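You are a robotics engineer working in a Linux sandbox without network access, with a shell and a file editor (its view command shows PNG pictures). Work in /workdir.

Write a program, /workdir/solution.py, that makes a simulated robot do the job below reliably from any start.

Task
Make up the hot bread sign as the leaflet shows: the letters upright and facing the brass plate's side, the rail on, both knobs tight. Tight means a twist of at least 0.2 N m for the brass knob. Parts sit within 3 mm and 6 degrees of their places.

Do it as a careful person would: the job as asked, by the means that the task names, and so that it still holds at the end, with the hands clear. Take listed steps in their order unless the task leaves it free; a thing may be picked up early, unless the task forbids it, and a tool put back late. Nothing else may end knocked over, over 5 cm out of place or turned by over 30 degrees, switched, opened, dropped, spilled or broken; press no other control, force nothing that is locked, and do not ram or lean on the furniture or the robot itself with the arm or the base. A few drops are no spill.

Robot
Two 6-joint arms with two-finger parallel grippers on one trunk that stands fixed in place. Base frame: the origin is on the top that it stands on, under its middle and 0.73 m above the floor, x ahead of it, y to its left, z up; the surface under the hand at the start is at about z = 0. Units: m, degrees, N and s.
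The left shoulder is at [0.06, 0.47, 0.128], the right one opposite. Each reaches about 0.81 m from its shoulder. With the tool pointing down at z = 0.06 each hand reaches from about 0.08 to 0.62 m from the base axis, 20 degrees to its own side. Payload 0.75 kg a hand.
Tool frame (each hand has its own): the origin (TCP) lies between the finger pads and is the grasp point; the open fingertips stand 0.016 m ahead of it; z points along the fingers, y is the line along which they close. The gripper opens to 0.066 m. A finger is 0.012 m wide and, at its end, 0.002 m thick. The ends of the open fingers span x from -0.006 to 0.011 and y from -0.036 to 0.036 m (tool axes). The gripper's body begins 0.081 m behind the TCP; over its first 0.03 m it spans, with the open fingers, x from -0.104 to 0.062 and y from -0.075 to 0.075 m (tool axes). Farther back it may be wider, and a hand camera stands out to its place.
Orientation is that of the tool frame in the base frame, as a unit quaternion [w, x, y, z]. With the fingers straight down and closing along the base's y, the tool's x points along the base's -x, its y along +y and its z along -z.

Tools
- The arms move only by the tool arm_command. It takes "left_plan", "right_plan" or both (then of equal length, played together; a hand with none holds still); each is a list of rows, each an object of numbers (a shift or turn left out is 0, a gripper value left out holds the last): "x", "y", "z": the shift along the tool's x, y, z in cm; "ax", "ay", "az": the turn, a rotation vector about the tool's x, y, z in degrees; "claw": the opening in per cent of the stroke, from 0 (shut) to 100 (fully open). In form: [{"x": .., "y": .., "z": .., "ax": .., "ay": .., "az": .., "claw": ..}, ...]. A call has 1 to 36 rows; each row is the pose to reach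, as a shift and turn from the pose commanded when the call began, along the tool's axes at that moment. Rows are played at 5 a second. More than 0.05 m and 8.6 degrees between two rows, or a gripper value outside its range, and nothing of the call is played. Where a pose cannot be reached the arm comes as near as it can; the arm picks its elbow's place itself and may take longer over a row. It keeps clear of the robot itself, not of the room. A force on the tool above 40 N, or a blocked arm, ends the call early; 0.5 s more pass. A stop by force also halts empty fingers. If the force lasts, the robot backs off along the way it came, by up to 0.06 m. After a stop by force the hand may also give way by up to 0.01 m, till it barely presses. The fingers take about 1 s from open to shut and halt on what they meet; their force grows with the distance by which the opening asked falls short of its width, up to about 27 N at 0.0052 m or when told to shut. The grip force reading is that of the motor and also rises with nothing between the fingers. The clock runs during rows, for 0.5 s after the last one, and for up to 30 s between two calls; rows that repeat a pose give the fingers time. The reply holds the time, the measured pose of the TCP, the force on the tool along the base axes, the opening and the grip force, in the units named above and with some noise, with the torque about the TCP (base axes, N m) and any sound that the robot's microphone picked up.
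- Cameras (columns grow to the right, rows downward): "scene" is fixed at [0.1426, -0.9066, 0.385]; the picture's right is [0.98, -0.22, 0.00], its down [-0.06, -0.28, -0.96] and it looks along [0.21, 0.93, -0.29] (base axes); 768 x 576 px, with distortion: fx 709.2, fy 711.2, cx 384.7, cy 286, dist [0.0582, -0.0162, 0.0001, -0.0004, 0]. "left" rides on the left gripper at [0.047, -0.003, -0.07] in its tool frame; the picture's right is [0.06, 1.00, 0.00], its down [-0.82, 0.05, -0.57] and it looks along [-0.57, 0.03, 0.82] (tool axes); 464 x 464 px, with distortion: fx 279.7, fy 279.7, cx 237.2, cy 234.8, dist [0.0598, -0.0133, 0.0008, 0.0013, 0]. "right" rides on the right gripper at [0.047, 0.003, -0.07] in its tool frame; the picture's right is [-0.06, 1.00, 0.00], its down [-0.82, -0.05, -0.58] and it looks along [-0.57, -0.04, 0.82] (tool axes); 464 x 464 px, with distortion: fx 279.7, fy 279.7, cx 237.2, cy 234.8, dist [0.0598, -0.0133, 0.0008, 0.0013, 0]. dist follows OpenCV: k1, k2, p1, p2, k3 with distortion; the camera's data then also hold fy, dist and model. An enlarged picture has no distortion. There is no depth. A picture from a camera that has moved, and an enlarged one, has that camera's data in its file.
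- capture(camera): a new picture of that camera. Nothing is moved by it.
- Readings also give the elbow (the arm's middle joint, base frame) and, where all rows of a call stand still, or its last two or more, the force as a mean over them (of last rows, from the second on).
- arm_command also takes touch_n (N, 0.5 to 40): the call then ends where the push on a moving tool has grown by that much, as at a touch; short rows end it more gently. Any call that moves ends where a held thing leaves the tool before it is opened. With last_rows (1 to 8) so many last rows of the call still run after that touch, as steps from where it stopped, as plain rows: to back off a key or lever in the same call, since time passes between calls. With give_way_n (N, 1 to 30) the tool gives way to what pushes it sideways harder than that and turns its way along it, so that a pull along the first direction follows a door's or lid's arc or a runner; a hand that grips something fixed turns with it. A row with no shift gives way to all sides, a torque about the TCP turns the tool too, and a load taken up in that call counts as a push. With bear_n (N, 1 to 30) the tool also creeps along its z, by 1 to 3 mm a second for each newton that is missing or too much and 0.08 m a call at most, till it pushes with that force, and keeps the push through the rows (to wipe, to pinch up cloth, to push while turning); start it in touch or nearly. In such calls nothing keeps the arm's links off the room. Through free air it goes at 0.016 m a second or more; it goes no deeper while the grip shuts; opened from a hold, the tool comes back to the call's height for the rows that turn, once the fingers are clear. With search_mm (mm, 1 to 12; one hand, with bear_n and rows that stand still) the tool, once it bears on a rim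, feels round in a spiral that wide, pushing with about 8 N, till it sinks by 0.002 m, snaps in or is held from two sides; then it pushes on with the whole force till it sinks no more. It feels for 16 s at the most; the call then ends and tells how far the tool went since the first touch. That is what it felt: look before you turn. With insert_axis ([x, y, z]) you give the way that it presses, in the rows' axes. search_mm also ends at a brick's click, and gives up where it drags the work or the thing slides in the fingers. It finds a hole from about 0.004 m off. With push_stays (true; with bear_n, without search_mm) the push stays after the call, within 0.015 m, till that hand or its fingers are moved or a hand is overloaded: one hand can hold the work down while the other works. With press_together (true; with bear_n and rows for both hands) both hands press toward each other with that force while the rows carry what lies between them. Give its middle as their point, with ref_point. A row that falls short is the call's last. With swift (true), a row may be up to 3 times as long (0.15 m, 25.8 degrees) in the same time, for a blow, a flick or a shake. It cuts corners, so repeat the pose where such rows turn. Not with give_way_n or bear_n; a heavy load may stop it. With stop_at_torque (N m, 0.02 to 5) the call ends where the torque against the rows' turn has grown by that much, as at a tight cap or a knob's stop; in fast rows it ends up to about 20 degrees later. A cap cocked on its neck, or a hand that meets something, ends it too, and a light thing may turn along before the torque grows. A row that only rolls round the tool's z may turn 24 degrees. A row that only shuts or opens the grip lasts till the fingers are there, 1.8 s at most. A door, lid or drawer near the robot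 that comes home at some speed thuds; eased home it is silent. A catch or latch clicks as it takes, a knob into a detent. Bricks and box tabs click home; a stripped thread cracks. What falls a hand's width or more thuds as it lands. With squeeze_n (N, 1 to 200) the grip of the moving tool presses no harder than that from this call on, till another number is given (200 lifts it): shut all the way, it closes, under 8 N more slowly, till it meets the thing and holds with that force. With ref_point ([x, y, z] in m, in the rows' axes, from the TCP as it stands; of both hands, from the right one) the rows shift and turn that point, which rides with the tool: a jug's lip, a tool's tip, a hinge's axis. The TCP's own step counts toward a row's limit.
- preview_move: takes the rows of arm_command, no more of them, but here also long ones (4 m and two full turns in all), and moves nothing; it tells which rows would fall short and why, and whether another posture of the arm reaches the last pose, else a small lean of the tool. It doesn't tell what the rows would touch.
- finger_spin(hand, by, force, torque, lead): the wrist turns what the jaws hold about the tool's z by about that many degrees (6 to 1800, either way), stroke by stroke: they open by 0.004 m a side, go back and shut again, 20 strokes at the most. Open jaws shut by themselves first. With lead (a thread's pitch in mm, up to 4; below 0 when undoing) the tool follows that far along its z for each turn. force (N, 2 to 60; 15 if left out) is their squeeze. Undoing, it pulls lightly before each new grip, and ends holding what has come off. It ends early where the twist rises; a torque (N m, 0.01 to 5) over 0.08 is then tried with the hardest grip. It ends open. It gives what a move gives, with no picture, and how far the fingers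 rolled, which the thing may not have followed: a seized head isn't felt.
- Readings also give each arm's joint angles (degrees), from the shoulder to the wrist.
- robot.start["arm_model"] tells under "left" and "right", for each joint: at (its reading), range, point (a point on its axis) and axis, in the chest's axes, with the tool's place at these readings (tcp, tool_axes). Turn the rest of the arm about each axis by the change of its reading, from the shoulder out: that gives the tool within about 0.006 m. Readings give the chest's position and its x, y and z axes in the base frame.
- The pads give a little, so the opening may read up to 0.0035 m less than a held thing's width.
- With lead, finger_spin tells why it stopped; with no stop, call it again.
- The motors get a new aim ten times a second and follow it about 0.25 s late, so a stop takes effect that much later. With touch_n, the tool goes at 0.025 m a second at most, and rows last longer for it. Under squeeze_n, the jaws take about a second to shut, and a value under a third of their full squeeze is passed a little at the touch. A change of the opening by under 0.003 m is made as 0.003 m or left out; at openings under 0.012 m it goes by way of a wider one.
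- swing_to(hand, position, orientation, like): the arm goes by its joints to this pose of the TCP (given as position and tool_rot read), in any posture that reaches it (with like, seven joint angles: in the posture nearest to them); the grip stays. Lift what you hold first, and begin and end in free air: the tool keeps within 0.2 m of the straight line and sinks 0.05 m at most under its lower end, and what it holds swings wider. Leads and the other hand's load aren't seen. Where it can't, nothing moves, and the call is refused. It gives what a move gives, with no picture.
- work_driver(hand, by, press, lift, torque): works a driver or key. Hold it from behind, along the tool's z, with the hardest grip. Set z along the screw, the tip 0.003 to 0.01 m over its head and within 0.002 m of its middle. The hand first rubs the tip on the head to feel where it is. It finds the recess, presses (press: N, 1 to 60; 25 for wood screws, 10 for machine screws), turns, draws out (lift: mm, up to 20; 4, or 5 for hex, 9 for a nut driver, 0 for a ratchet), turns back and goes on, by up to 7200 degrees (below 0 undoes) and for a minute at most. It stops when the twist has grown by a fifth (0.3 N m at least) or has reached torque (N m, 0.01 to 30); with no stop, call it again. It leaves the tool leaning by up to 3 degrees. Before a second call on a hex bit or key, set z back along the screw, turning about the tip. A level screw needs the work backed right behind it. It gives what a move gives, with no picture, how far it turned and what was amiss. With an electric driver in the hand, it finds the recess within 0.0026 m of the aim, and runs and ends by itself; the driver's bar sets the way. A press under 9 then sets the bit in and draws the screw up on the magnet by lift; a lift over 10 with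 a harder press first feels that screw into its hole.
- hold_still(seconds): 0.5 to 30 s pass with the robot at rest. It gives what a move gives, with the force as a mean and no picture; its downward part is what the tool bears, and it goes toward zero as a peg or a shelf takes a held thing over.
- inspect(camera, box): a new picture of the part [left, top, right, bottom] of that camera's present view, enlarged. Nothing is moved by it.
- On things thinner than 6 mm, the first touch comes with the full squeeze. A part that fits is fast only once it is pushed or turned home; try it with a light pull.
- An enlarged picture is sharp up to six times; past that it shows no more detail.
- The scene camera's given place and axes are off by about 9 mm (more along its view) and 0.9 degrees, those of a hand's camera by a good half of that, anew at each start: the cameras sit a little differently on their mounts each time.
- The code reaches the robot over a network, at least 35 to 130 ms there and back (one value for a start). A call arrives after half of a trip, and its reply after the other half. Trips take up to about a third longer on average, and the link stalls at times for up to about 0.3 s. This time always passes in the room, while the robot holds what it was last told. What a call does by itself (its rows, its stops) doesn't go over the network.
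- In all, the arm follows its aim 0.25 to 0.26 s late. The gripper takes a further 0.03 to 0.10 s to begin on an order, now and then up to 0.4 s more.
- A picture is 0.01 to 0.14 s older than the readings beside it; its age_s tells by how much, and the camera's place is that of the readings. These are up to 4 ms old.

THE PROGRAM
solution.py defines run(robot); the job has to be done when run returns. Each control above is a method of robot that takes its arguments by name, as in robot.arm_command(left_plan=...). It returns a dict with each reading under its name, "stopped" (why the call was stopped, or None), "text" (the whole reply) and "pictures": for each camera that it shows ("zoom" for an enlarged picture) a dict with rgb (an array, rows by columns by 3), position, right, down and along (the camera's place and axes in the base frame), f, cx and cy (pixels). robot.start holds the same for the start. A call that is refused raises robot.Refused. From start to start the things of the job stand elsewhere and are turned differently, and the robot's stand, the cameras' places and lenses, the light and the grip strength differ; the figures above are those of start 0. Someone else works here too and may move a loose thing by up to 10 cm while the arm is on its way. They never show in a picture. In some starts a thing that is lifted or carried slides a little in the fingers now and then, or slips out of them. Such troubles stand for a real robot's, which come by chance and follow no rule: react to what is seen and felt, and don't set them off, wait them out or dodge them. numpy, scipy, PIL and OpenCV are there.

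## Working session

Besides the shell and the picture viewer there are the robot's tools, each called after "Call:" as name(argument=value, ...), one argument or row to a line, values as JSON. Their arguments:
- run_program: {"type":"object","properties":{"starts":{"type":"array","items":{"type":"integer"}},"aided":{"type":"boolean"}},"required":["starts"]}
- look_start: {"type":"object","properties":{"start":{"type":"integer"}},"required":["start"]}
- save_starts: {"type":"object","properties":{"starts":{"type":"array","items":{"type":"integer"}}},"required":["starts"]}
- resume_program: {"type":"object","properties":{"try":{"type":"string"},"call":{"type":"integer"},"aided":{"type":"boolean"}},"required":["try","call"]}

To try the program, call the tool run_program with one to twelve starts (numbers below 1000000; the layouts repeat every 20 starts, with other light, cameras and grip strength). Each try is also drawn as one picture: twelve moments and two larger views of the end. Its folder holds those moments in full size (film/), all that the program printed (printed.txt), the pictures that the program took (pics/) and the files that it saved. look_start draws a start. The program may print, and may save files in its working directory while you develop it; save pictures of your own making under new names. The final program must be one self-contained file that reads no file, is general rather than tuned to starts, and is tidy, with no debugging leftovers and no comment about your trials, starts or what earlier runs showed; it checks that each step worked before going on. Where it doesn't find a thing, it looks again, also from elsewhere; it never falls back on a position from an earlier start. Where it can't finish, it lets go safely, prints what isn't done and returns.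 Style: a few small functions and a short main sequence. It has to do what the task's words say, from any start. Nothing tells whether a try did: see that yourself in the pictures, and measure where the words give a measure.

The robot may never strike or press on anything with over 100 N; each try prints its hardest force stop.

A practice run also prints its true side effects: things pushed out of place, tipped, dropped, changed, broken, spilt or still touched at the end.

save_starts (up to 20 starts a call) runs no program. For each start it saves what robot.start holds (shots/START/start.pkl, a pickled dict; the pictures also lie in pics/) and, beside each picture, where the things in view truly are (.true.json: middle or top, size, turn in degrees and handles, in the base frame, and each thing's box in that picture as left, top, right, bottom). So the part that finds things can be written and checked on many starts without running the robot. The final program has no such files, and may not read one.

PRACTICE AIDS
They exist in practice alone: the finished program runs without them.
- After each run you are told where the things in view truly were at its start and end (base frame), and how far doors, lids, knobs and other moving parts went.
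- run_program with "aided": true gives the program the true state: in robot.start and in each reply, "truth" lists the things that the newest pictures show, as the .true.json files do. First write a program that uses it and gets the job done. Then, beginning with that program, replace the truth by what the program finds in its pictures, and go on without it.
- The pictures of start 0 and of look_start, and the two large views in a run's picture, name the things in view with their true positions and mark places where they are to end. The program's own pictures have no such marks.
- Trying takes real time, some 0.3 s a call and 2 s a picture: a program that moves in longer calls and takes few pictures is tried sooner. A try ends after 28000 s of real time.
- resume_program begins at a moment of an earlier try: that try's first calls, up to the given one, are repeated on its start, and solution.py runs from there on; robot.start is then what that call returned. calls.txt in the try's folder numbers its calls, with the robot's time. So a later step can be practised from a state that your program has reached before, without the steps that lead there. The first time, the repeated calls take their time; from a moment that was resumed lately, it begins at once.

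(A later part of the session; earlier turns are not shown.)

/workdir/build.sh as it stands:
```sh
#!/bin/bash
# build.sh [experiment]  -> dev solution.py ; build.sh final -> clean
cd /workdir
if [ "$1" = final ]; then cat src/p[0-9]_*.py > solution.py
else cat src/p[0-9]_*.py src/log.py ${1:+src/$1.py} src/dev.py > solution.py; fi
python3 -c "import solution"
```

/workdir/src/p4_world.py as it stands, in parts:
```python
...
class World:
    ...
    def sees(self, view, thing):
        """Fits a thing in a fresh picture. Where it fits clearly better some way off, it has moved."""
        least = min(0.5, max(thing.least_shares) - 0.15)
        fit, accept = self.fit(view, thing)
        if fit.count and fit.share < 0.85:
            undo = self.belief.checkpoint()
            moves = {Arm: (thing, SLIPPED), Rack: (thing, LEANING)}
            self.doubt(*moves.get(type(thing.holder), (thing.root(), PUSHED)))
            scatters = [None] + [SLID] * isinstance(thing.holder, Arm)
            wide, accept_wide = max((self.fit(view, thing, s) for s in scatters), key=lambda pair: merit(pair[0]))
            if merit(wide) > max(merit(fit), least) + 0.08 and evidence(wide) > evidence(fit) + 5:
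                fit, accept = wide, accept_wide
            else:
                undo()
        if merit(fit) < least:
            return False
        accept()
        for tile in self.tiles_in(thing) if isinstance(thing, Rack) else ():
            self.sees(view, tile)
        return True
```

```bash
cd /workdir && pkill -f t_slid.py; sed -i 's/key=lambda pair: merit(pair\[0\]))/key=lambda pair: pair[0].share)/' src/p4_world.py && ./build.sh final && cp solution.py old/final062.py && diff old/final052.py solution.py; awk 'length>120' solution.py; wc -l solution.py; python3 -m pyflakes solution.py 2>&1 | head
```

```text
739a740
>     Its least shares tell how much of the outline the poorest picture and the best one have to show.
742c743
<     least_share, glancing, oriented, astray = 0.65, 0, True, False
---
>     least_shares, glancing, oriented, astray = (0.55, 0.65), 0, True, False
784c785
<     rests, least_share = RACK.lying(*(turn(z=yaw) for yaw in range(0, 360, 90))), 0.76
---
>     rests, least_shares = RACK.lying(*(turn(z=yaw) for yaw in range(0, 360, 90))), (0.66, 0.76)
794c795
<     rests, lean, least_share = [turn(z=yaw) @ shift(-50, -80) for yaw in (0, 180)], 1, 0.52
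---
>     rests, lean, least_shares = [turn(z=yaw) @ shift(-50, -80) for yaw in (0, 180)], 1, (0.42, 0.52)
815c816
<     rests, lean, least_share = TILE.lying(turn()), 2, 0.86
---
>     rests, lean, least_shares = TILE.lying(turn()), 2, (0.76, 0.86)
863c864
<     rests, least_share = KNOB.lying(turn()), 0.72
---
>     rests, least_shares = KNOB.lying(turn()), (0.48, 0.68)
878c879
< PUSHED, SLIPPED = spread((8, 8, 0), (0, 0, 3)), spread((3, 0.7, 5), (2, 9, 2))
---
> PUSHED, SLID, SLIPPED = spread((8, 8, 0), (0, 0, 3)), spread((0.3, 0.2, 3), 0.1), spread((3, 0.7, 5), (2, 9, 2))
978c979
<         least = min(0.5, thing.least_share - 0.15)
---
>         least = min(0.5, max(thing.least_shares) - 0.15)
984c985,986
<             wide, accept_wide = self.fit(view, thing)
---
>             scatters = [None] + [SLID] * isinstance(thing.holder, Arm)
>             wide, accept_wide = max((self.fit(view, thing, s) for s in scatters), key=lambda pair: pair[0].share)
1230c1232
<         good = min(shares) > least - 0.1 and (len(views) == 1 or whole and max(shares) > least)
---
>         good = min(shares) > min(least) and (len(views) == 1 or whole and max(shares) > max(least))
1252c1254
<         return any(recognise(world, thing, thing.stances(T), views, least=thing.least_share) for T in places)
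---
>         return any(recognise(world, thing, thing.stances(T), views, least=thing.least_shares) for T in places)
1306c1308
<     if len(views) < 2 or not recognise(world, part, stances + [part.last_pose], views, least=0.76):
---
>     if len(views) < 2 or not recognise(world, part, stances + [part.last_pose], views, least=(0.66, 0.76)):
1361c1363
<     return view and world.sees(view, thing.root()) and world.fit(view, thing)[0].share > thing.least_share - 0.12
---
>     return view and world.sees(view, thing.root()) and world.fit(view, thing)[0].share > max(thing.least_shares) - 0.12
1510a1513,1521
> def touch_down(rig, arms, T):
>     """Lowers a part until the table holds the hand back."""
>     rig.settle(arms, shift(z=4) @ T, 1.5)
>     for goal in (shift(z=-beyond) @ T for beyond in range(2, 14, 2)):
>         rig.move(arms, goal, 1.5, **GENTLY)
>         if any(goal[2, :3] @ arm.miss(goal) > 1 for arm in arms):
>             return
> 
> 
1520,1521c1531
<     rig.settle(arms, shift(z=4) @ T, 1.5)
<     rig.move(arms, shift(z=-2) @ T, 1.5, **GENTLY)
---
>     touch_down(rig, arms, T)
1817 solution.py
python3.13: No module named pyflakes
```

Call:
run_program(
  starts=[820,821,822,823,824,825,826,827,828,829,830,831],
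)

```text
start 820: the program ran to its end; ended at 1225 s after 980 calls; force stops 0; side effects: none; picture: runs/062_start820/film.png
truly, at the start (base frame, m): sign base middle [0.291, 0.0, 0.048], turned -84.0 degrees; letter e tile middle [0.231, 0.373, 0.035], turned -67.0 degrees; letter q tile middle [0.249, 0.33, 0.035], turned -67.0 degrees; letter t tile middle [0.286, 0.396, 0.055], turned -67.0 degrees; letter n tile middle [0.304, 0.354, 0.055], turned -67.0 degrees; letter u tile middle [0.227, -0.301, 0.035], turned -85.0 degrees; letter p tile middle [0.23, -0.347, 0.035], turned -85.0 degrees; letter o tile middle [0.286, -0.296, 0.055], turned -85.0 degrees; letter e tile middle [0.29, -0.342, 0.055], turned -85.0 degrees; accented letter a tile middle [0.294, -0.388, 0.055], turned -85.0 degrees; sign rail middle [0.438, -0.004, 0.026], turned -89.0 degrees; brass knob middle [0.512, 0.215, 0.013], turned -165.0 degrees; brass knob middle [0.52, -0.388, 0.013], turned -123.0 degrees; letter r tile middle [0.234, -0.393, 0.035], turned -85.0 degrees; letter block middle [0.261, -0.345, 0.018], turned -85.0 degrees; rail rest middle [0.438, -0.004, 0.009], turned -89.0 degrees
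truly, at the end (base frame, m): sign base middle [0.288, 0.0, 0.048], turned -85.0 degrees; letter e tile middle [0.302, -0.154, 0.045], turned -85.0 degrees; letter q tile middle [0.286, 0.025, 0.045], turned -85.0 degrees; letter t tile middle [0.298, -0.119, 0.045], turned -85.0 degrees; letter n tile middle [0.295, -0.083, 0.045], turned -85.0 degrees; letter u tile middle [0.289, -0.011, 0.045], turned -85.0 degrees; letter p tile middle [0.274, 0.154, 0.045], turned -85.0 degrees; letter o tile middle [0.28, 0.083, 0.045], turned -85.0 degrees; letter e tile middle [0.292, -0.047, 0.045], turned -85.0 degrees; accented letter a tile middle [0.277, 0.119, 0.045], turned -85.0 degrees; sign rail middle [0.289, 0.0, 0.078], turned -85.0 degrees; brass knob middle [0.271, 0.191, 0.098], turned 65.0 degrees; brass knob middle [0.305, -0.191, 0.098], turned 167.0 degrees; letter r tile middle [0.235, -0.393, 0.035], turned -85.0 degrees; letter f tile middle [0.323, 0.311, 0.055], turned -67.0 degrees; letter block middle [0.278, 0.343, 0.018], turned -67.0 degrees

start 821: the program ran to its end; ended at 1506 s after 1173 calls; force stops 0; side effects: none; picture: runs/062_start821/film.png
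truly, at the start (base frame, m): sign base middle [0.266, 0.044, 0.048], turned -74.0 degrees; letter e tile middle [0.357, 0.423, 0.035], turned -90.0 degrees; letter q tile middle [0.357, 0.377, 0.035], turned -90.0 degrees; letter t tile middle [0.417, 0.423, 0.055], turned -90.0 degrees; letter n tile middle [0.417, 0.377, 0.055], turned -90.0 degrees; letter u tile middle [0.18, -0.256, 0.035], turned -81.0 degrees; letter p tile middle [0.187, -0.302, 0.035], turned -81.0 degrees; letter o tile middle [0.239, -0.247, 0.055], turned -81.0 degrees; letter e tile middle [0.246, -0.293, 0.055], turned -81.0 degrees; accented letter a tile middle [0.253, -0.338, 0.055], turned -81.0 degrees; sign rail middle [0.436, 0.031, 0.026], turned -99.0 degrees; brass knob middle [0.512, -0.254, 0.013], turned -27.0 degrees; rail rest middle [0.436, 0.031, 0.009], turned -99.0 degrees; letter block middle [0.217, -0.297, 0.018], turned -81.0 degrees; letter r tile middle [0.194, -0.347, 0.035], turned -81.0 degrees; letter f tile middle [0.417, 0.331, 0.055], turned -90.0 degrees
truly, at the end (base frame, m): sign base middle [0.266, 0.044, 0.048], turned -74.0 degrees; letter e tile middle [0.309, -0.104, 0.045], turned -73.0 degrees; letter q tile middle [0.259, 0.068, 0.045], turned -73.0 degrees; letter t tile middle [0.299, -0.07, 0.045], turned -74.0 degrees; letter n tile middle [0.289, -0.035, 0.045], turned -73.0 degrees; letter u tile middle [0.269, 0.034, 0.045], turned -74.0 degrees; letter p tile middle [0.222, 0.193, 0.045], turned -74.0 degrees; letter o tile middle [0.242, 0.124, 0.045], turned -74.0 degrees; letter e tile middle [0.279, -0.001, 0.045], turned -74.0 degrees; accented letter a tile middle [0.232, 0.159, 0.045], turned -74.0 degrees; sign rail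 middle [0.266, 0.045, 0.077], turned -74.0 degrees; brass knob middle [0.211, 0.229, 0.098], turned 143.0 degrees; brass knob middle [0.32, -0.14, 0.098], turned 164.0 degrees; letter r tile middle [0.195, -0.348, 0.035], turned -81.0 degrees; letter a tile middle [0.358, 0.331, 0.035], turned -90.0 degrees; letter f tile middle [0.418, 0.331, 0.055], turned -90.0 degrees
Setback: the arm fell short: stopped in row 5 (left hand): the held thing left the tool; the commanded pose is now the measured one
Setback: the knob is no longer where it was

start 822: the program ran to its end; ended at 1456 s after 1084 calls; force stops 0; side effects: none; picture: runs/062_start822/film.png
truly, at the start (base frame, m): sign base middle [0.25, 0.021, 0.048], turned 73.0 degrees; letter e tile middle [0.307, 0.442, 0.035], turned -79.0 degrees; letter q tile middle [0.316, 0.397, 0.035], turned -79.0 degrees; letter t tile middle [0.366, 0.453, 0.055], turned -79.0 degrees; letter n tile middle [0.375, 0.408, 0.055], turned -79.0 degrees; letter u tile middle [0.376, -0.315, 0.035], turned -53.0 degrees; letter p tile middle [0.403, -0.352, 0.035], turned -53.0 degrees; letter o tile middle [0.424, -0.279, 0.055], turned -53.0 degrees; letter e tile middle [0.451, -0.316, 0.055], turned -53.0 degrees; accented letter a tile middle [0.479, -0.353, 0.055], turned -53.0 degrees; sign rail middle [0.417, 0.07, 0.026], turned -88.0 degrees; brass knob middle [0.498, 0.157, 0.013], turned 89.0 degrees; brass knob middle [0.185, -0.422, 0.013], turned 96.0 degrees; letter block middle [0.346, 0.402, 0.018], turned -79.0 degrees; letter r tile middle [0.43, -0.388, 0.035], turned -53.0 degrees; letter f tile middle [0.383, 0.362, 0.055], turned -79.0 degrees
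truly, at the end (base frame, m): sign base middle [0.247, 0.014, 0.048], turned 73.0 degrees; letter e tile middle [0.261, 0.059, 0.045], turned 73.0 degrees; letter q tile middle [0.24, -0.009, 0.045], turned 73.0 degrees; letter t tile middle [0.282, 0.128, 0.045], turned 73.0 degrees; letter n tile middle [0.272, 0.093, 0.045], turned 73.0 degrees; letter u tile middle [0.251, 0.025, 0.045], turned 73.0 degrees; letter p tile middle [0.202, -0.134, 0.045], turned 73.0 degrees; letter o tile middle [0.223, -0.065, 0.045], turned 73.0 degrees; letter e tile middle [0.293, 0.163, 0.045], turned 73.0 degrees; accented letter a tile middle [0.213, -0.099, 0.045], turned 73.0 degrees; sign rail middle [0.247, 0.014, 0.077], turned -107.0 degrees; brass knob middle [0.303, 0.198, 0.098], turned 161.0 degrees; brass knob middle [0.191, -0.169, 0.098], turned -87.0 degrees; letter f tile middle [0.383, 0.362, 0.055], turned -79.0 degrees; letter a tile middle [0.324, 0.351, 0.035], turned -79.0 degrees; letter block middle [0.345, 0.402, 0.018], turned -79.0 degrees
Setback: the arm fell short: stopped in row 5 (left hand): the held thing left the tool; the commanded pose is now the measured one
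Setback: the knob is no longer where it was

start 823: the program ran to its end; ended at 1172 s after 943 calls; force stops 0; side effects: none; picture: runs/062_start823/film.png
truly, at the start (base frame, m): sign base middle [0.232, 0.102, 0.048], turned -92.0 degrees; letter e tile middle [0.238, 0.479, 0.035], turned -93.0 degrees; letter q tile middle [0.235, 0.433, 0.035], turned -93.0 degrees; letter t tile middle [0.298, 0.476, 0.055], turned -93.0 degrees; letter n tile middle [0.295, 0.43, 0.055], turned -93.0 degrees; letter u tile middle [0.188, -0.16, 0.035], turned -99.0 degrees; letter p tile middle [0.181, -0.206, 0.035], turned -99.0 degrees; letter o tile middle [0.247, -0.17, 0.055], turned -99.0 degrees; letter e tile middle [0.24, -0.216, 0.055], turned -99.0 degrees; accented letter a tile middle [0.232, -0.261, 0.055], turned -99.0 degrees; sign rail middle [0.379, 0.06, 0.026], turned -80.0 degrees; brass knob middle [0.402, 0.536, 0.013], turned -167.0 degrees; brass knob middle [0.381, -0.205, 0.013], turned 154.0 degrees; rail rest middle [0.379, 0.06, 0.009], turned -80.0 degrees; letter block middle [0.211, -0.211, 0.018], turned -99.0 degrees; letter r tile middle [0.173, -0.251, 0.035], turned -99.0 degrees
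truly, at the end (base frame, m): sign base middle [0.229, 0.103, 0.048], turned -92.0 degrees; letter e tile middle [0.224, -0.052, 0.045], turned -92.0 degrees; letter q tile middle [0.23, 0.127, 0.045], turned -92.0 degrees; letter t tile middle [0.225, -0.016, 0.045], turned -92.0 degrees; letter n tile middle [0.226, 0.02, 0.045], turned -92.0 degrees; letter u tile middle [0.229, 0.092, 0.045], turned -92.0 degrees; letter p tile middle [0.234, 0.258, 0.045], turned -92.0 degrees; letter o tile middle [0.232, 0.185, 0.045], turned -92.0 degrees; letter e tile middle [0.228, 0.056, 0.045], turned -92.0 degrees; accented letter a tile middle [0.233, 0.221, 0.045], turned -91.0 degrees; sign rail middle [0.23, 0.103, 0.078], turned -92.0 degrees; brass knob middle [0.236, 0.295, 0.098], turned 118.0 degrees; brass knob middle [0.223, -0.089, 0.098], turned 146.0 degrees; letter f tile middle [0.293, 0.384, 0.055], turned -93.0 degrees; letter a tile middle [0.233, 0.387, 0.035], turned -93.0 degrees; letter block middle [0.266, 0.432, 0.018], turned -93.0 degrees

start 824: the program ran to its end; ended at 1356 s after 977 calls; force stops 0; side effects: none; picture: runs/062_start824/film.png
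truly, at the start (base frame, m): sign base middle [0.232, -0.029, 0.048], turned 73.0 degrees; letter e tile middle [0.285, 0.371, 0.035], turned -71.0 degrees; letter q tile middle [0.3, 0.328, 0.035], turned -71.0 degrees; letter t tile middle [0.341, 0.391, 0.055], turned -71.0 degrees; letter n tile middle [0.357, 0.348, 0.055], turned -71.0 degrees; letter u tile middle [0.249, -0.339, 0.035], turned -58.0 degrees; letter p tile middle [0.273, -0.378, 0.035], turned -58.0 degrees; letter o tile middle [0.299, -0.307, 0.055], turned -58.0 degrees; letter e tile middle [0.324, -0.346, 0.055], turned -58.0 degrees; accented letter a tile middle [0.348, -0.385, 0.055], turned -58.0 degrees; sign rail middle [0.421, 0.023, 0.026], turned -89.0 degrees; brass knob middle [0.498, -0.085, 0.013], turned -80.0 degrees; brass knob middle [0.54, -0.297, 0.013], turned -136.0 degrees; rail rest middle [0.421, 0.023, 0.009], turned -89.0 degrees; letter block middle [0.299, -0.362, 0.018], turned -58.0 degrees; letter r tile middle [0.298, -0.417, 0.035], turned -58.0 degrees
truly, at the end (base frame, m): sign base middle [0.231, -0.029, 0.048], turned 73.0 degrees; sign rail middle [0.231, -0.029, 0.077], turned -107.0 degrees; brass knob middle [0.287, 0.155, 0.098], turned -168.0 degrees; brass knob middle [0.176, -0.212, 0.098], turned -39.0 degrees; letter r tile middle [0.298, -0.417, 0.035], turned -58.0 degrees; letter f tile middle [0.372, 0.304, 0.055], turned -70.0 degrees; letter block middle [0.329, 0.338, 0.018], turned -70.0 degrees; letter a tile middle [0.316, 0.284, 0.035], turned -70.0 degrees; letter block middle [0.299, -0.362, 0.018], turned -58.0 degrees
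Setback: the arm fell short: stopped in row 5 (right hand): the held thing left the tool; the commanded pose is now the measured one

start 825: the program ran to its end; ended at 1207 s after 985 calls; force stops 0; side effects: none; picture: runs/062_start825/film.png
truly, at the start (base frame, m): sign base middle [0.302, -0.02, 0.048], turned -88.0 degrees; letter e tile middle [0.307, 0.395, 0.035], turned -87.0 degrees; letter q tile middle [0.309, 0.349, 0.035], turned -87.0 degrees; letter t tile middle [0.367, 0.398, 0.055], turned -87.0 degrees; letter n tile middle [0.369, 0.352, 0.055], turned -87.0 degrees; letter u tile middle [0.326, -0.305, 0.035], turned -88.0 degrees; letter p tile middle [0.327, -0.351, 0.035], turned -88.0 degrees; letter o tile middle [0.386, -0.302, 0.055], turned -88.0 degrees; letter e tile middle [0.387, -0.348, 0.055], turned -88.0 degrees; accented letter a tile middle [0.389, -0.394, 0.055], turned -88.0 degrees; sign rail middle [0.403, 0.016, 0.026], turned -95.0 degrees; brass knob middle [0.463, 0.296, 0.013], turned 24.0 degrees; brass knob middle [0.177, -0.189, 0.013], turned -74.0 degrees; rail rest middle [0.422, 0.028, 0.009], turned -86.0 degrees; letter r tile middle [0.329, -0.397, 0.035], turned -88.0 degrees; letter block middle [0.358, -0.349, 0.018], turned -88.0 degrees
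truly, at the end (base frame, m): sign base middle [0.299, -0.02, 0.048], turned -89.0 degrees; letter e tile middle [0.3, -0.176, 0.045], turned -89.0 degrees; letter q tile middle [0.298, 0.005, 0.045], turned -89.0 degrees; letter t tile middle [0.3, -0.139, 0.045], turned -89.0 degrees; letter n tile middle [0.3, -0.103, 0.045], turned -89.0 degrees; letter u tile middle [0.299, -0.031, 0.045], turned -89.0 degrees; letter p tile middle [0.296, 0.134, 0.045], turned -89.0 degrees; letter o tile middle [0.297, 0.063, 0.045], turned -89.0 degrees; letter e tile middle [0.299, -0.067, 0.045], turned -89.0 degrees; accented letter a tile middle [0.296, 0.098, 0.045], turned -89.0 degrees; sign rail middle [0.298, -0.02, 0.077], turned -89.0 degrees; brass knob middle [0.296, 0.171, 0.098], turned -48.0 degrees; brass knob middle [0.302, -0.212, 0.098], turned -59.0 degrees; letter r tile middle [0.33, -0.397, 0.035], turned -88.0 degrees; letter f tile middle [0.372, 0.306, 0.055], turned -87.0 degrees; letter a tile middle [0.312, 0.303, 0.035], turned -87.0 degrees

start 826: the program ran to its end; ended at 1544 s after 1286 calls; force stops 0; side effects: none; picture: runs/062_start826/film.png
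truly, at the start (base frame, m): sign base middle [0.331, -0.004, 0.048], turned -91.0 degrees; letter e tile middle [0.213, 0.376, 0.035], turned -74.0 degrees; letter q tile middle [0.226, 0.332, 0.035], turned -74.0 degrees; letter t tile middle [0.27, 0.393, 0.055], turned -74.0 degrees; letter n tile middle [0.283, 0.349, 0.055], turned -74.0 degrees; letter u tile middle [0.22, -0.342, 0.035], turned -104.0 degrees; letter p tile middle [0.209, -0.387, 0.035], turned -104.0 degrees; letter o tile middle [0.278, -0.357, 0.055], turned -104.0 degrees; letter e tile middle [0.267, -0.402, 0.055], turned -104.0 degrees; accented letter a tile middle [0.256, -0.446, 0.055], turned -104.0 degrees; sign rail middle [0.429, -0.025, 0.026], turned -87.0 degrees; brass knob middle [0.45, -0.362, 0.013], turned -107.0 degrees; letter f tile middle [0.296, 0.305, 0.055], turned -74.0 degrees; letter block middle [0.255, 0.34, 0.018], turned -74.0 degrees; letter a tile middle [0.239, 0.288, 0.035], turned -74.0 degrees; letter block middle [0.239, -0.394, 0.018], turned -104.0 degrees
truly, at the end (base frame, m): sign base middle [0.329, -0.005, 0.048], turned -91.0 degrees; letter e tile middle [0.327, -0.159, 0.045], turned -91.0 degrees; letter q tile middle [0.329, 0.02, 0.045], turned -91.0 degrees; letter t tile middle [0.327, -0.123, 0.045], turned -91.0 degrees; letter n tile middle [0.328, -0.087, 0.045], turned -91.0 degrees; letter u tile middle [0.329, -0.016, 0.045], turned -91.0 degrees; letter p tile middle [0.331, 0.15, 0.045], turned -91.0 degrees; letter o tile middle [0.33, 0.078, 0.045], turned -91.0 degrees; letter e tile middle [0.328, -0.051, 0.045], turned -91.0 degrees; accented letter a tile middle [0.33, 0.114, 0.045], turned -90.0 degrees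; sign rail middle [0.329, -0.005, 0.077], turned -91.0 degrees; brass knob middle [0.332, 0.187, 0.098], turned -96.0 degrees; brass knob middle [0.326, -0.197, 0.098], turned -7.0 degrees; letter f tile middle [0.297, 0.304, 0.055], turned -74.0 degrees; letter block middle [0.256, 0.34, 0.018], turned -74.0 degrees; letter r tile middle [0.199, -0.433, 0.035], turned -103.0 degrees
Setback: the rail does not go in
Setback: the knob is no longer where it was

start 827: the program ran to its end; ended at 1275 s after 1004 calls; force stops 0; side effects: none; picture: runs/062_start827/film.png
truly, at the start (base frame, m): sign base middle [0.191, 0.096, 0.048], turned -85.0 degrees; letter e tile middle [0.223, 0.487, 0.035], turned -93.0 degrees; letter q tile middle [0.22, 0.441, 0.035], turned -93.0 degrees; letter t tile middle [0.283, 0.483, 0.055], turned -93.0 degrees; letter n tile middle [0.28, 0.437, 0.055], turned -93.0 degrees; letter u tile middle [0.199, -0.216, 0.035], turned -67.0 degrees; letter p tile middle [0.217, -0.258, 0.035], turned -67.0 degrees; letter o tile middle [0.254, -0.193, 0.055], turned -67.0 degrees; letter e tile middle [0.272, -0.235, 0.055], turned -67.0 degrees; accented letter a tile middle [0.29, -0.277, 0.055], turned -67.0 degrees; sign rail middle [0.311, 0.1, 0.026], turned -85.0 degrees; brass knob middle [0.454, -0.234, 0.013], turned 153.0 degrees; rail rest middle [0.311, 0.1, 0.009], turned -85.0 degrees; letter block middle [0.245, -0.246, 0.018], turned -67.0 degrees; letter r tile middle [0.235, -0.301, 0.035], turned -67.0 degrees; leaflet middle [0.571, 0.117, 0.133], turned -78.0 degrees
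truly, at the end (base frame, m): sign base middle [0.189, 0.094, 0.048], turned -86.0 degrees; letter e tile middle [0.201, -0.061, 0.045], turned -85.0 degrees; letter q tile middle [0.187, 0.119, 0.045], turned -86.0 degrees; letter t tile middle [0.198, -0.025, 0.045], turned -86.0 degrees; letter n tile middle [0.195, 0.011, 0.045], turned -86.0 degrees; letter u tile middle [0.19, 0.083, 0.045], turned -86.0 degrees; letter p tile middle [0.177, 0.248, 0.045], turned -86.0 degrees; letter o tile middle [0.183, 0.176, 0.045], turned -86.0 degrees; letter e tile middle [0.193, 0.048, 0.045], turned -86.0 degrees; accented letter a tile middle [0.18, 0.213, 0.045], turned -86.0 degrees; sign rail middle [0.189, 0.093, 0.078], turned -86.0 degrees; brass knob middle [0.175, 0.286, 0.099], turned -49.0 degrees; brass knob middle [0.204, -0.097, 0.099], turned -56.0 degrees; letter f tile middle [0.277, 0.391, 0.055], turned -93.0 degrees; letter a tile middle [0.217, 0.395, 0.035], turned -93.0 degrees; letter block middle [0.25, 0.439, 0.018], turned -93.0 degrees
Setback: the rail is no longer where it was

start 828: the program ran to its end; ended at 1137 s after 920 calls; force stops 0; side effects: none; picture: runs/062_start828/film.png
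truly, at the start (base frame, m): sign base middle [0.237, 0.119, 0.048], turned -89.0 degrees; letter e tile middle [0.262, 0.52, 0.035], turned -58.0 degrees; letter q tile middle [0.286, 0.481, 0.035], turned -58.0 degrees; letter t tile middle [0.313, 0.552, 0.055], turned -58.0 degrees; letter n tile middle [0.337, 0.513, 0.055], turned -58.0 degrees; letter u tile middle [0.202, -0.217, 0.035], turned -70.0 degrees; letter p tile middle [0.218, -0.261, 0.035], turned -70.0 degrees; letter o tile middle [0.259, -0.197, 0.055], turned -70.0 degrees; letter e tile middle [0.274, -0.24, 0.055], turned -70.0 degrees; accented letter a tile middle [0.29, -0.283, 0.055], turned -70.0 degrees; sign rail middle [0.388, 0.097, 0.026], turned -78.0 degrees; brass knob middle [0.47, 0.432, 0.013], turned 132.0 degrees; brass knob middle [0.475, -0.168, 0.013], turned -105.0 degrees; rail rest middle [0.376, 0.112, 0.009], turned -97.0 degrees; letter block middle [0.247, -0.25, 0.018], turned -70.0 degrees; leaflet middle [0.599, 0.114, 0.133], turned -93.0 degrees
truly, at the end (base frame, m): sign base middle [0.236, 0.118, 0.048], turned -89.0 degrees; letter e tile middle [0.237, -0.037, 0.045], turned -89.0 degrees; letter q tile middle [0.235, 0.143, 0.045], turned -89.0 degrees; letter t tile middle [0.237, -0.001, 0.045], turned -90.0 degrees; letter n tile middle [0.236, 0.035, 0.045], turned -89.0 degrees; letter u tile middle [0.236, 0.107, 0.045], turned -89.0 degrees; letter p tile middle [0.233, 0.273, 0.045], turned -89.0 degrees; letter o tile middle [0.234, 0.201, 0.045], turned -89.0 degrees; letter e tile middle [0.236, 0.071, 0.045], turned -89.0 degrees; accented letter a tile middle [0.234, 0.237, 0.045], turned -89.0 degrees; sign rail middle [0.236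, 0.118, 0.077], turned -89.0 degrees; brass knob middle [0.233, 0.31, 0.098], turned 126.0 degrees; brass knob middle [0.238, -0.074, 0.098], turned -132.0 degrees; letter f tile middle [0.362, 0.474, 0.055], turned -58.0 degrees; letter a tile middle [0.311, 0.442, 0.035], turned -58.0 degrees; letter block middle [0.312, 0.497, 0.018], turned -58.0 degrees

start 829: the program ran to its end; ended at 1219 s after 996 calls; force stops 0; side effects: none; picture: runs/062_start829/film.png
truly, at the start (base frame, m): sign base middle [0.202, -0.068, 0.048], turned -92.0 degrees; letter e tile middle [0.34, 0.402, 0.035], turned -118.0 degrees; letter q tile middle [0.318, 0.361, 0.035], turned -118.0 degrees; letter t tile middle [0.392, 0.373, 0.055], turned -118.0 degrees; letter n tile middle [0.371, 0.333, 0.055], turned -118.0 degrees; letter u tile middle [0.361, -0.306, 0.035], turned -85.0 degrees; letter p tile middle [0.365, -0.352, 0.035], turned -85.0 degrees; letter o tile middle [0.421, -0.301, 0.055], turned -85.0 degrees; letter e tile middle [0.424, -0.347, 0.055], turned -85.0 degrees; accented letter a tile middle [0.428, -0.393, 0.055], turned -85.0 degrees; sign rail middle [0.376, 0.029, 0.026], turned -67.0 degrees; brass knob middle [0.107, 0.297, 0.013], turned 139.0 degrees; brass knob middle [0.4, -0.209, 0.013], turned -95.0 degrees; letter r tile middle [0.368, -0.398, 0.035], turned -85.0 degrees; letter block middle [0.395, -0.35, 0.018], turned -85.0 degrees; letter block middle [0.345, 0.347, 0.018], turned -118.0 degrees
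truly, at the end (base frame, m): sign base middle [0.2, -0.068, 0.048], turned -92.0 degrees; letter u tile middle [0.199, -0.079, 0.045], turned -91.0 degrees; letter p tile middle [0.204, 0.087, 0.045], turned -92.0 degrees; letter o tile middle [0.202, 0.016, 0.045], turned -92.0 degrees; letter e tile middle [0.198, -0.114, 0.045], turned -92.0 degrees; accented letter a tile middle [0.203, 0.051, 0.045], turned -91.0 degrees; sign rail middle [0.2, -0.067, 0.077], turned -92.0 degrees; brass knob middle [0.205, 0.124, 0.098], turned 31.0 degrees; brass knob middle [0.194, -0.26, 0.098], turned -150.0 degrees; letter r tile middle [0.368, -0.398, 0.035], turned -85.0 degrees; letter a tile middle [0.297, 0.32, 0.035], turned -118.0 degrees; letter f tile middle [0.35, 0.292, 0.055], turned -118.0 degrees; letter block middle [0.345, 0.346, 0.018], turned -118.0 degrees; letter block middle [0.395, -0.35, 0.018], turned -85.0 degrees

start 830: the program ran to its end; ended at 1343 s after 1089 calls; force stops 0; side effects: none; picture: runs/062_start830/film.png
truly, at the start (base frame, m): sign base middle [0.21, 0.089, 0.048], turned 85.0 degrees; letter e tile middle [0.231, 0.483, 0.035], turned -106.0 degrees; letter q tile middle [0.219, 0.439, 0.035], turned -106.0 degrees; letter t tile middle [0.289, 0.467, 0.055], turned -106.0 degrees; letter n tile middle [0.277, 0.423, 0.055], turned -106.0 degrees; letter u tile middle [0.107, -0.211, 0.035], turned -103.0 degrees; letter p tile middle [0.097, -0.256, 0.035], turned -103.0 degrees; letter o tile middle [0.165, -0.225, 0.055], turned -103.0 degrees; letter e tile middle [0.155, -0.27, 0.055], turned -103.0 degrees; accented letter a tile middle [0.145, -0.315, 0.055], turned -103.0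 degrees; sign rail middle [0.415, 0.058, 0.013], turned -95.0 degrees; brass knob middle [0.369, 0.38, 0.013], turned -139.0 degrees; brass knob middle [0.253, -0.33, 0.013], turned 149.0 degrees; rail rest middle [0.346, 0.068, 0.009], turned -89.0 degrees; leaflet middle [0.555, 0.131, 0.133], turned -88.0 degrees; letter block middle [0.126, -0.263, 0.018], turned -103.0 degrees
truly, at the end (base frame, m): sign base middle [0.21, 0.089, 0.048], turned 85.0 degrees; letter e tile middle [0.215, 0.136, 0.045], turned 85.0 degrees; letter q tile middle [0.209, 0.064, 0.045], turned 85.0 degrees; letter t tile middle [0.221, 0.207, 0.045], turned 85.0 degrees; letter n tile middle [0.218, 0.171, 0.045], turned 85.0 degrees; letter u tile middle [0.212, 0.1, 0.045], turned 85.0 degrees; letter o tile middle [0.204, 0.006, 0.045], turned 85.0 degrees; letter e tile middle [0.224, 0.243, 0.045], turned 85.0 degrees; accented letter a tile middle [0.201, -0.03, 0.045], turned 85.0 degrees; sign rail middle [0.21, 0.088, 0.078], turned -95.0 degrees; brass knob middle [0.226, 0.28, 0.099], turned 112.0 degrees; brass knob middle [0.194, -0.103, 0.099], turned 107.0 degrees; letter f tile middle [0.264, 0.378, 0.055], turned -106.0 degrees; letter a tile middle [0.206, 0.394, 0.035], turned -106.0 degrees; letter block middle [0.248, 0.431, 0.018], turned -106.0 degrees; letter r tile middle [0.086, -0.301, 0.035], turned -103.0 degrees

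start 831: the program ran to its end; ended at 1880 s after 1343 calls; force stops 0; side effects: none; picture: runs/062_start831/film.png
truly, at the start (base frame, m): sign base middle [0.227, 0.121, 0.048], turned -87.0 degrees; letter e tile middle [0.215, 0.541, 0.035], turned -79.0 degrees; letter q tile middle [0.224, 0.496, 0.035], turned -79.0 degrees; letter t tile middle [0.274, 0.553, 0.055], turned -79.0 degrees; letter u tile middle [0.194, -0.157, 0.035], turned -100.0 degrees; letter p tile middle [0.186, -0.202, 0.035], turned -100.0 degrees; letter o tile middle [0.253, -0.167, 0.055], turned -100.0 degrees; letter e tile middle [0.245, -0.212, 0.055], turned -100.0 degrees; accented letter a tile middle [0.237, -0.258, 0.055], turned -100.0 degrees; sign rail middle [0.351, 0.103, 0.026], turned 94.0 degrees; brass knob middle [0.001, 0.143, 0.013], turned -117.0 degrees; brass knob middle [0.357, -0.248, 0.013], turned 91.0 degrees; rail rest middle [0.358, 0.122, 0.009], turned -86.0 degrees; letter block middle [0.216, -0.207, 0.018], turned -100.0 degrees; leaflet middle [0.54, 0.02, 0.133], turned -96.0 degrees; letter r tile middle [0.178, -0.248, 0.035], turned -100.0 degrees
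truly, at the end (base frame, m): sign base middle [0.226, 0.121, 0.048], turned -87.0 degrees; letter e tile middle [0.233, -0.034, 0.045], turned -87.0 degrees; letter q tile middle [0.224, 0.145, 0.045], turned -87.0 degrees; letter t tile middle [0.231, 0.002, 0.045], turned -88.0 degrees; letter n tile middle [0.229, 0.038, 0.045], turned -87.0 degrees; letter u tile middle [0.226, 0.11, 0.045], turned -87.0 degrees; letter p tile middle [0.217, 0.276, 0.045], turned -87.0 degrees; letter o tile middle [0.221, 0.203, 0.045], turned -87.0 degrees; letter e tile middle [0.228, 0.074, 0.045], turned -87.0 degrees; accented letter a tile middle [0.219, 0.239, 0.045], turned -87.0 degrees; sign rail middle [0.226, 0.121, 0.078], turned 93.0 degrees; brass knob middle [0.216, 0.312, 0.099], turned -127.0 degrees; brass knob middle [0.236, -0.071, 0.099], turned -142.0 degrees; letter f tile middle [0.292, 0.463, 0.055], turned -79.0 degrees; letter a tile middle [0.234, 0.451, 0.035], turned -79.0 degrees; letter block middle [0.255, 0.502, 0.018], turned -79.0 degrees
Setback: the tile is no longer where it was
Setback: the arm fell short: stopped in row 5 (right hand): the held thing left the tool; the commanded pose is now the measured one
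Setback: cannot tell how the knob lies
```

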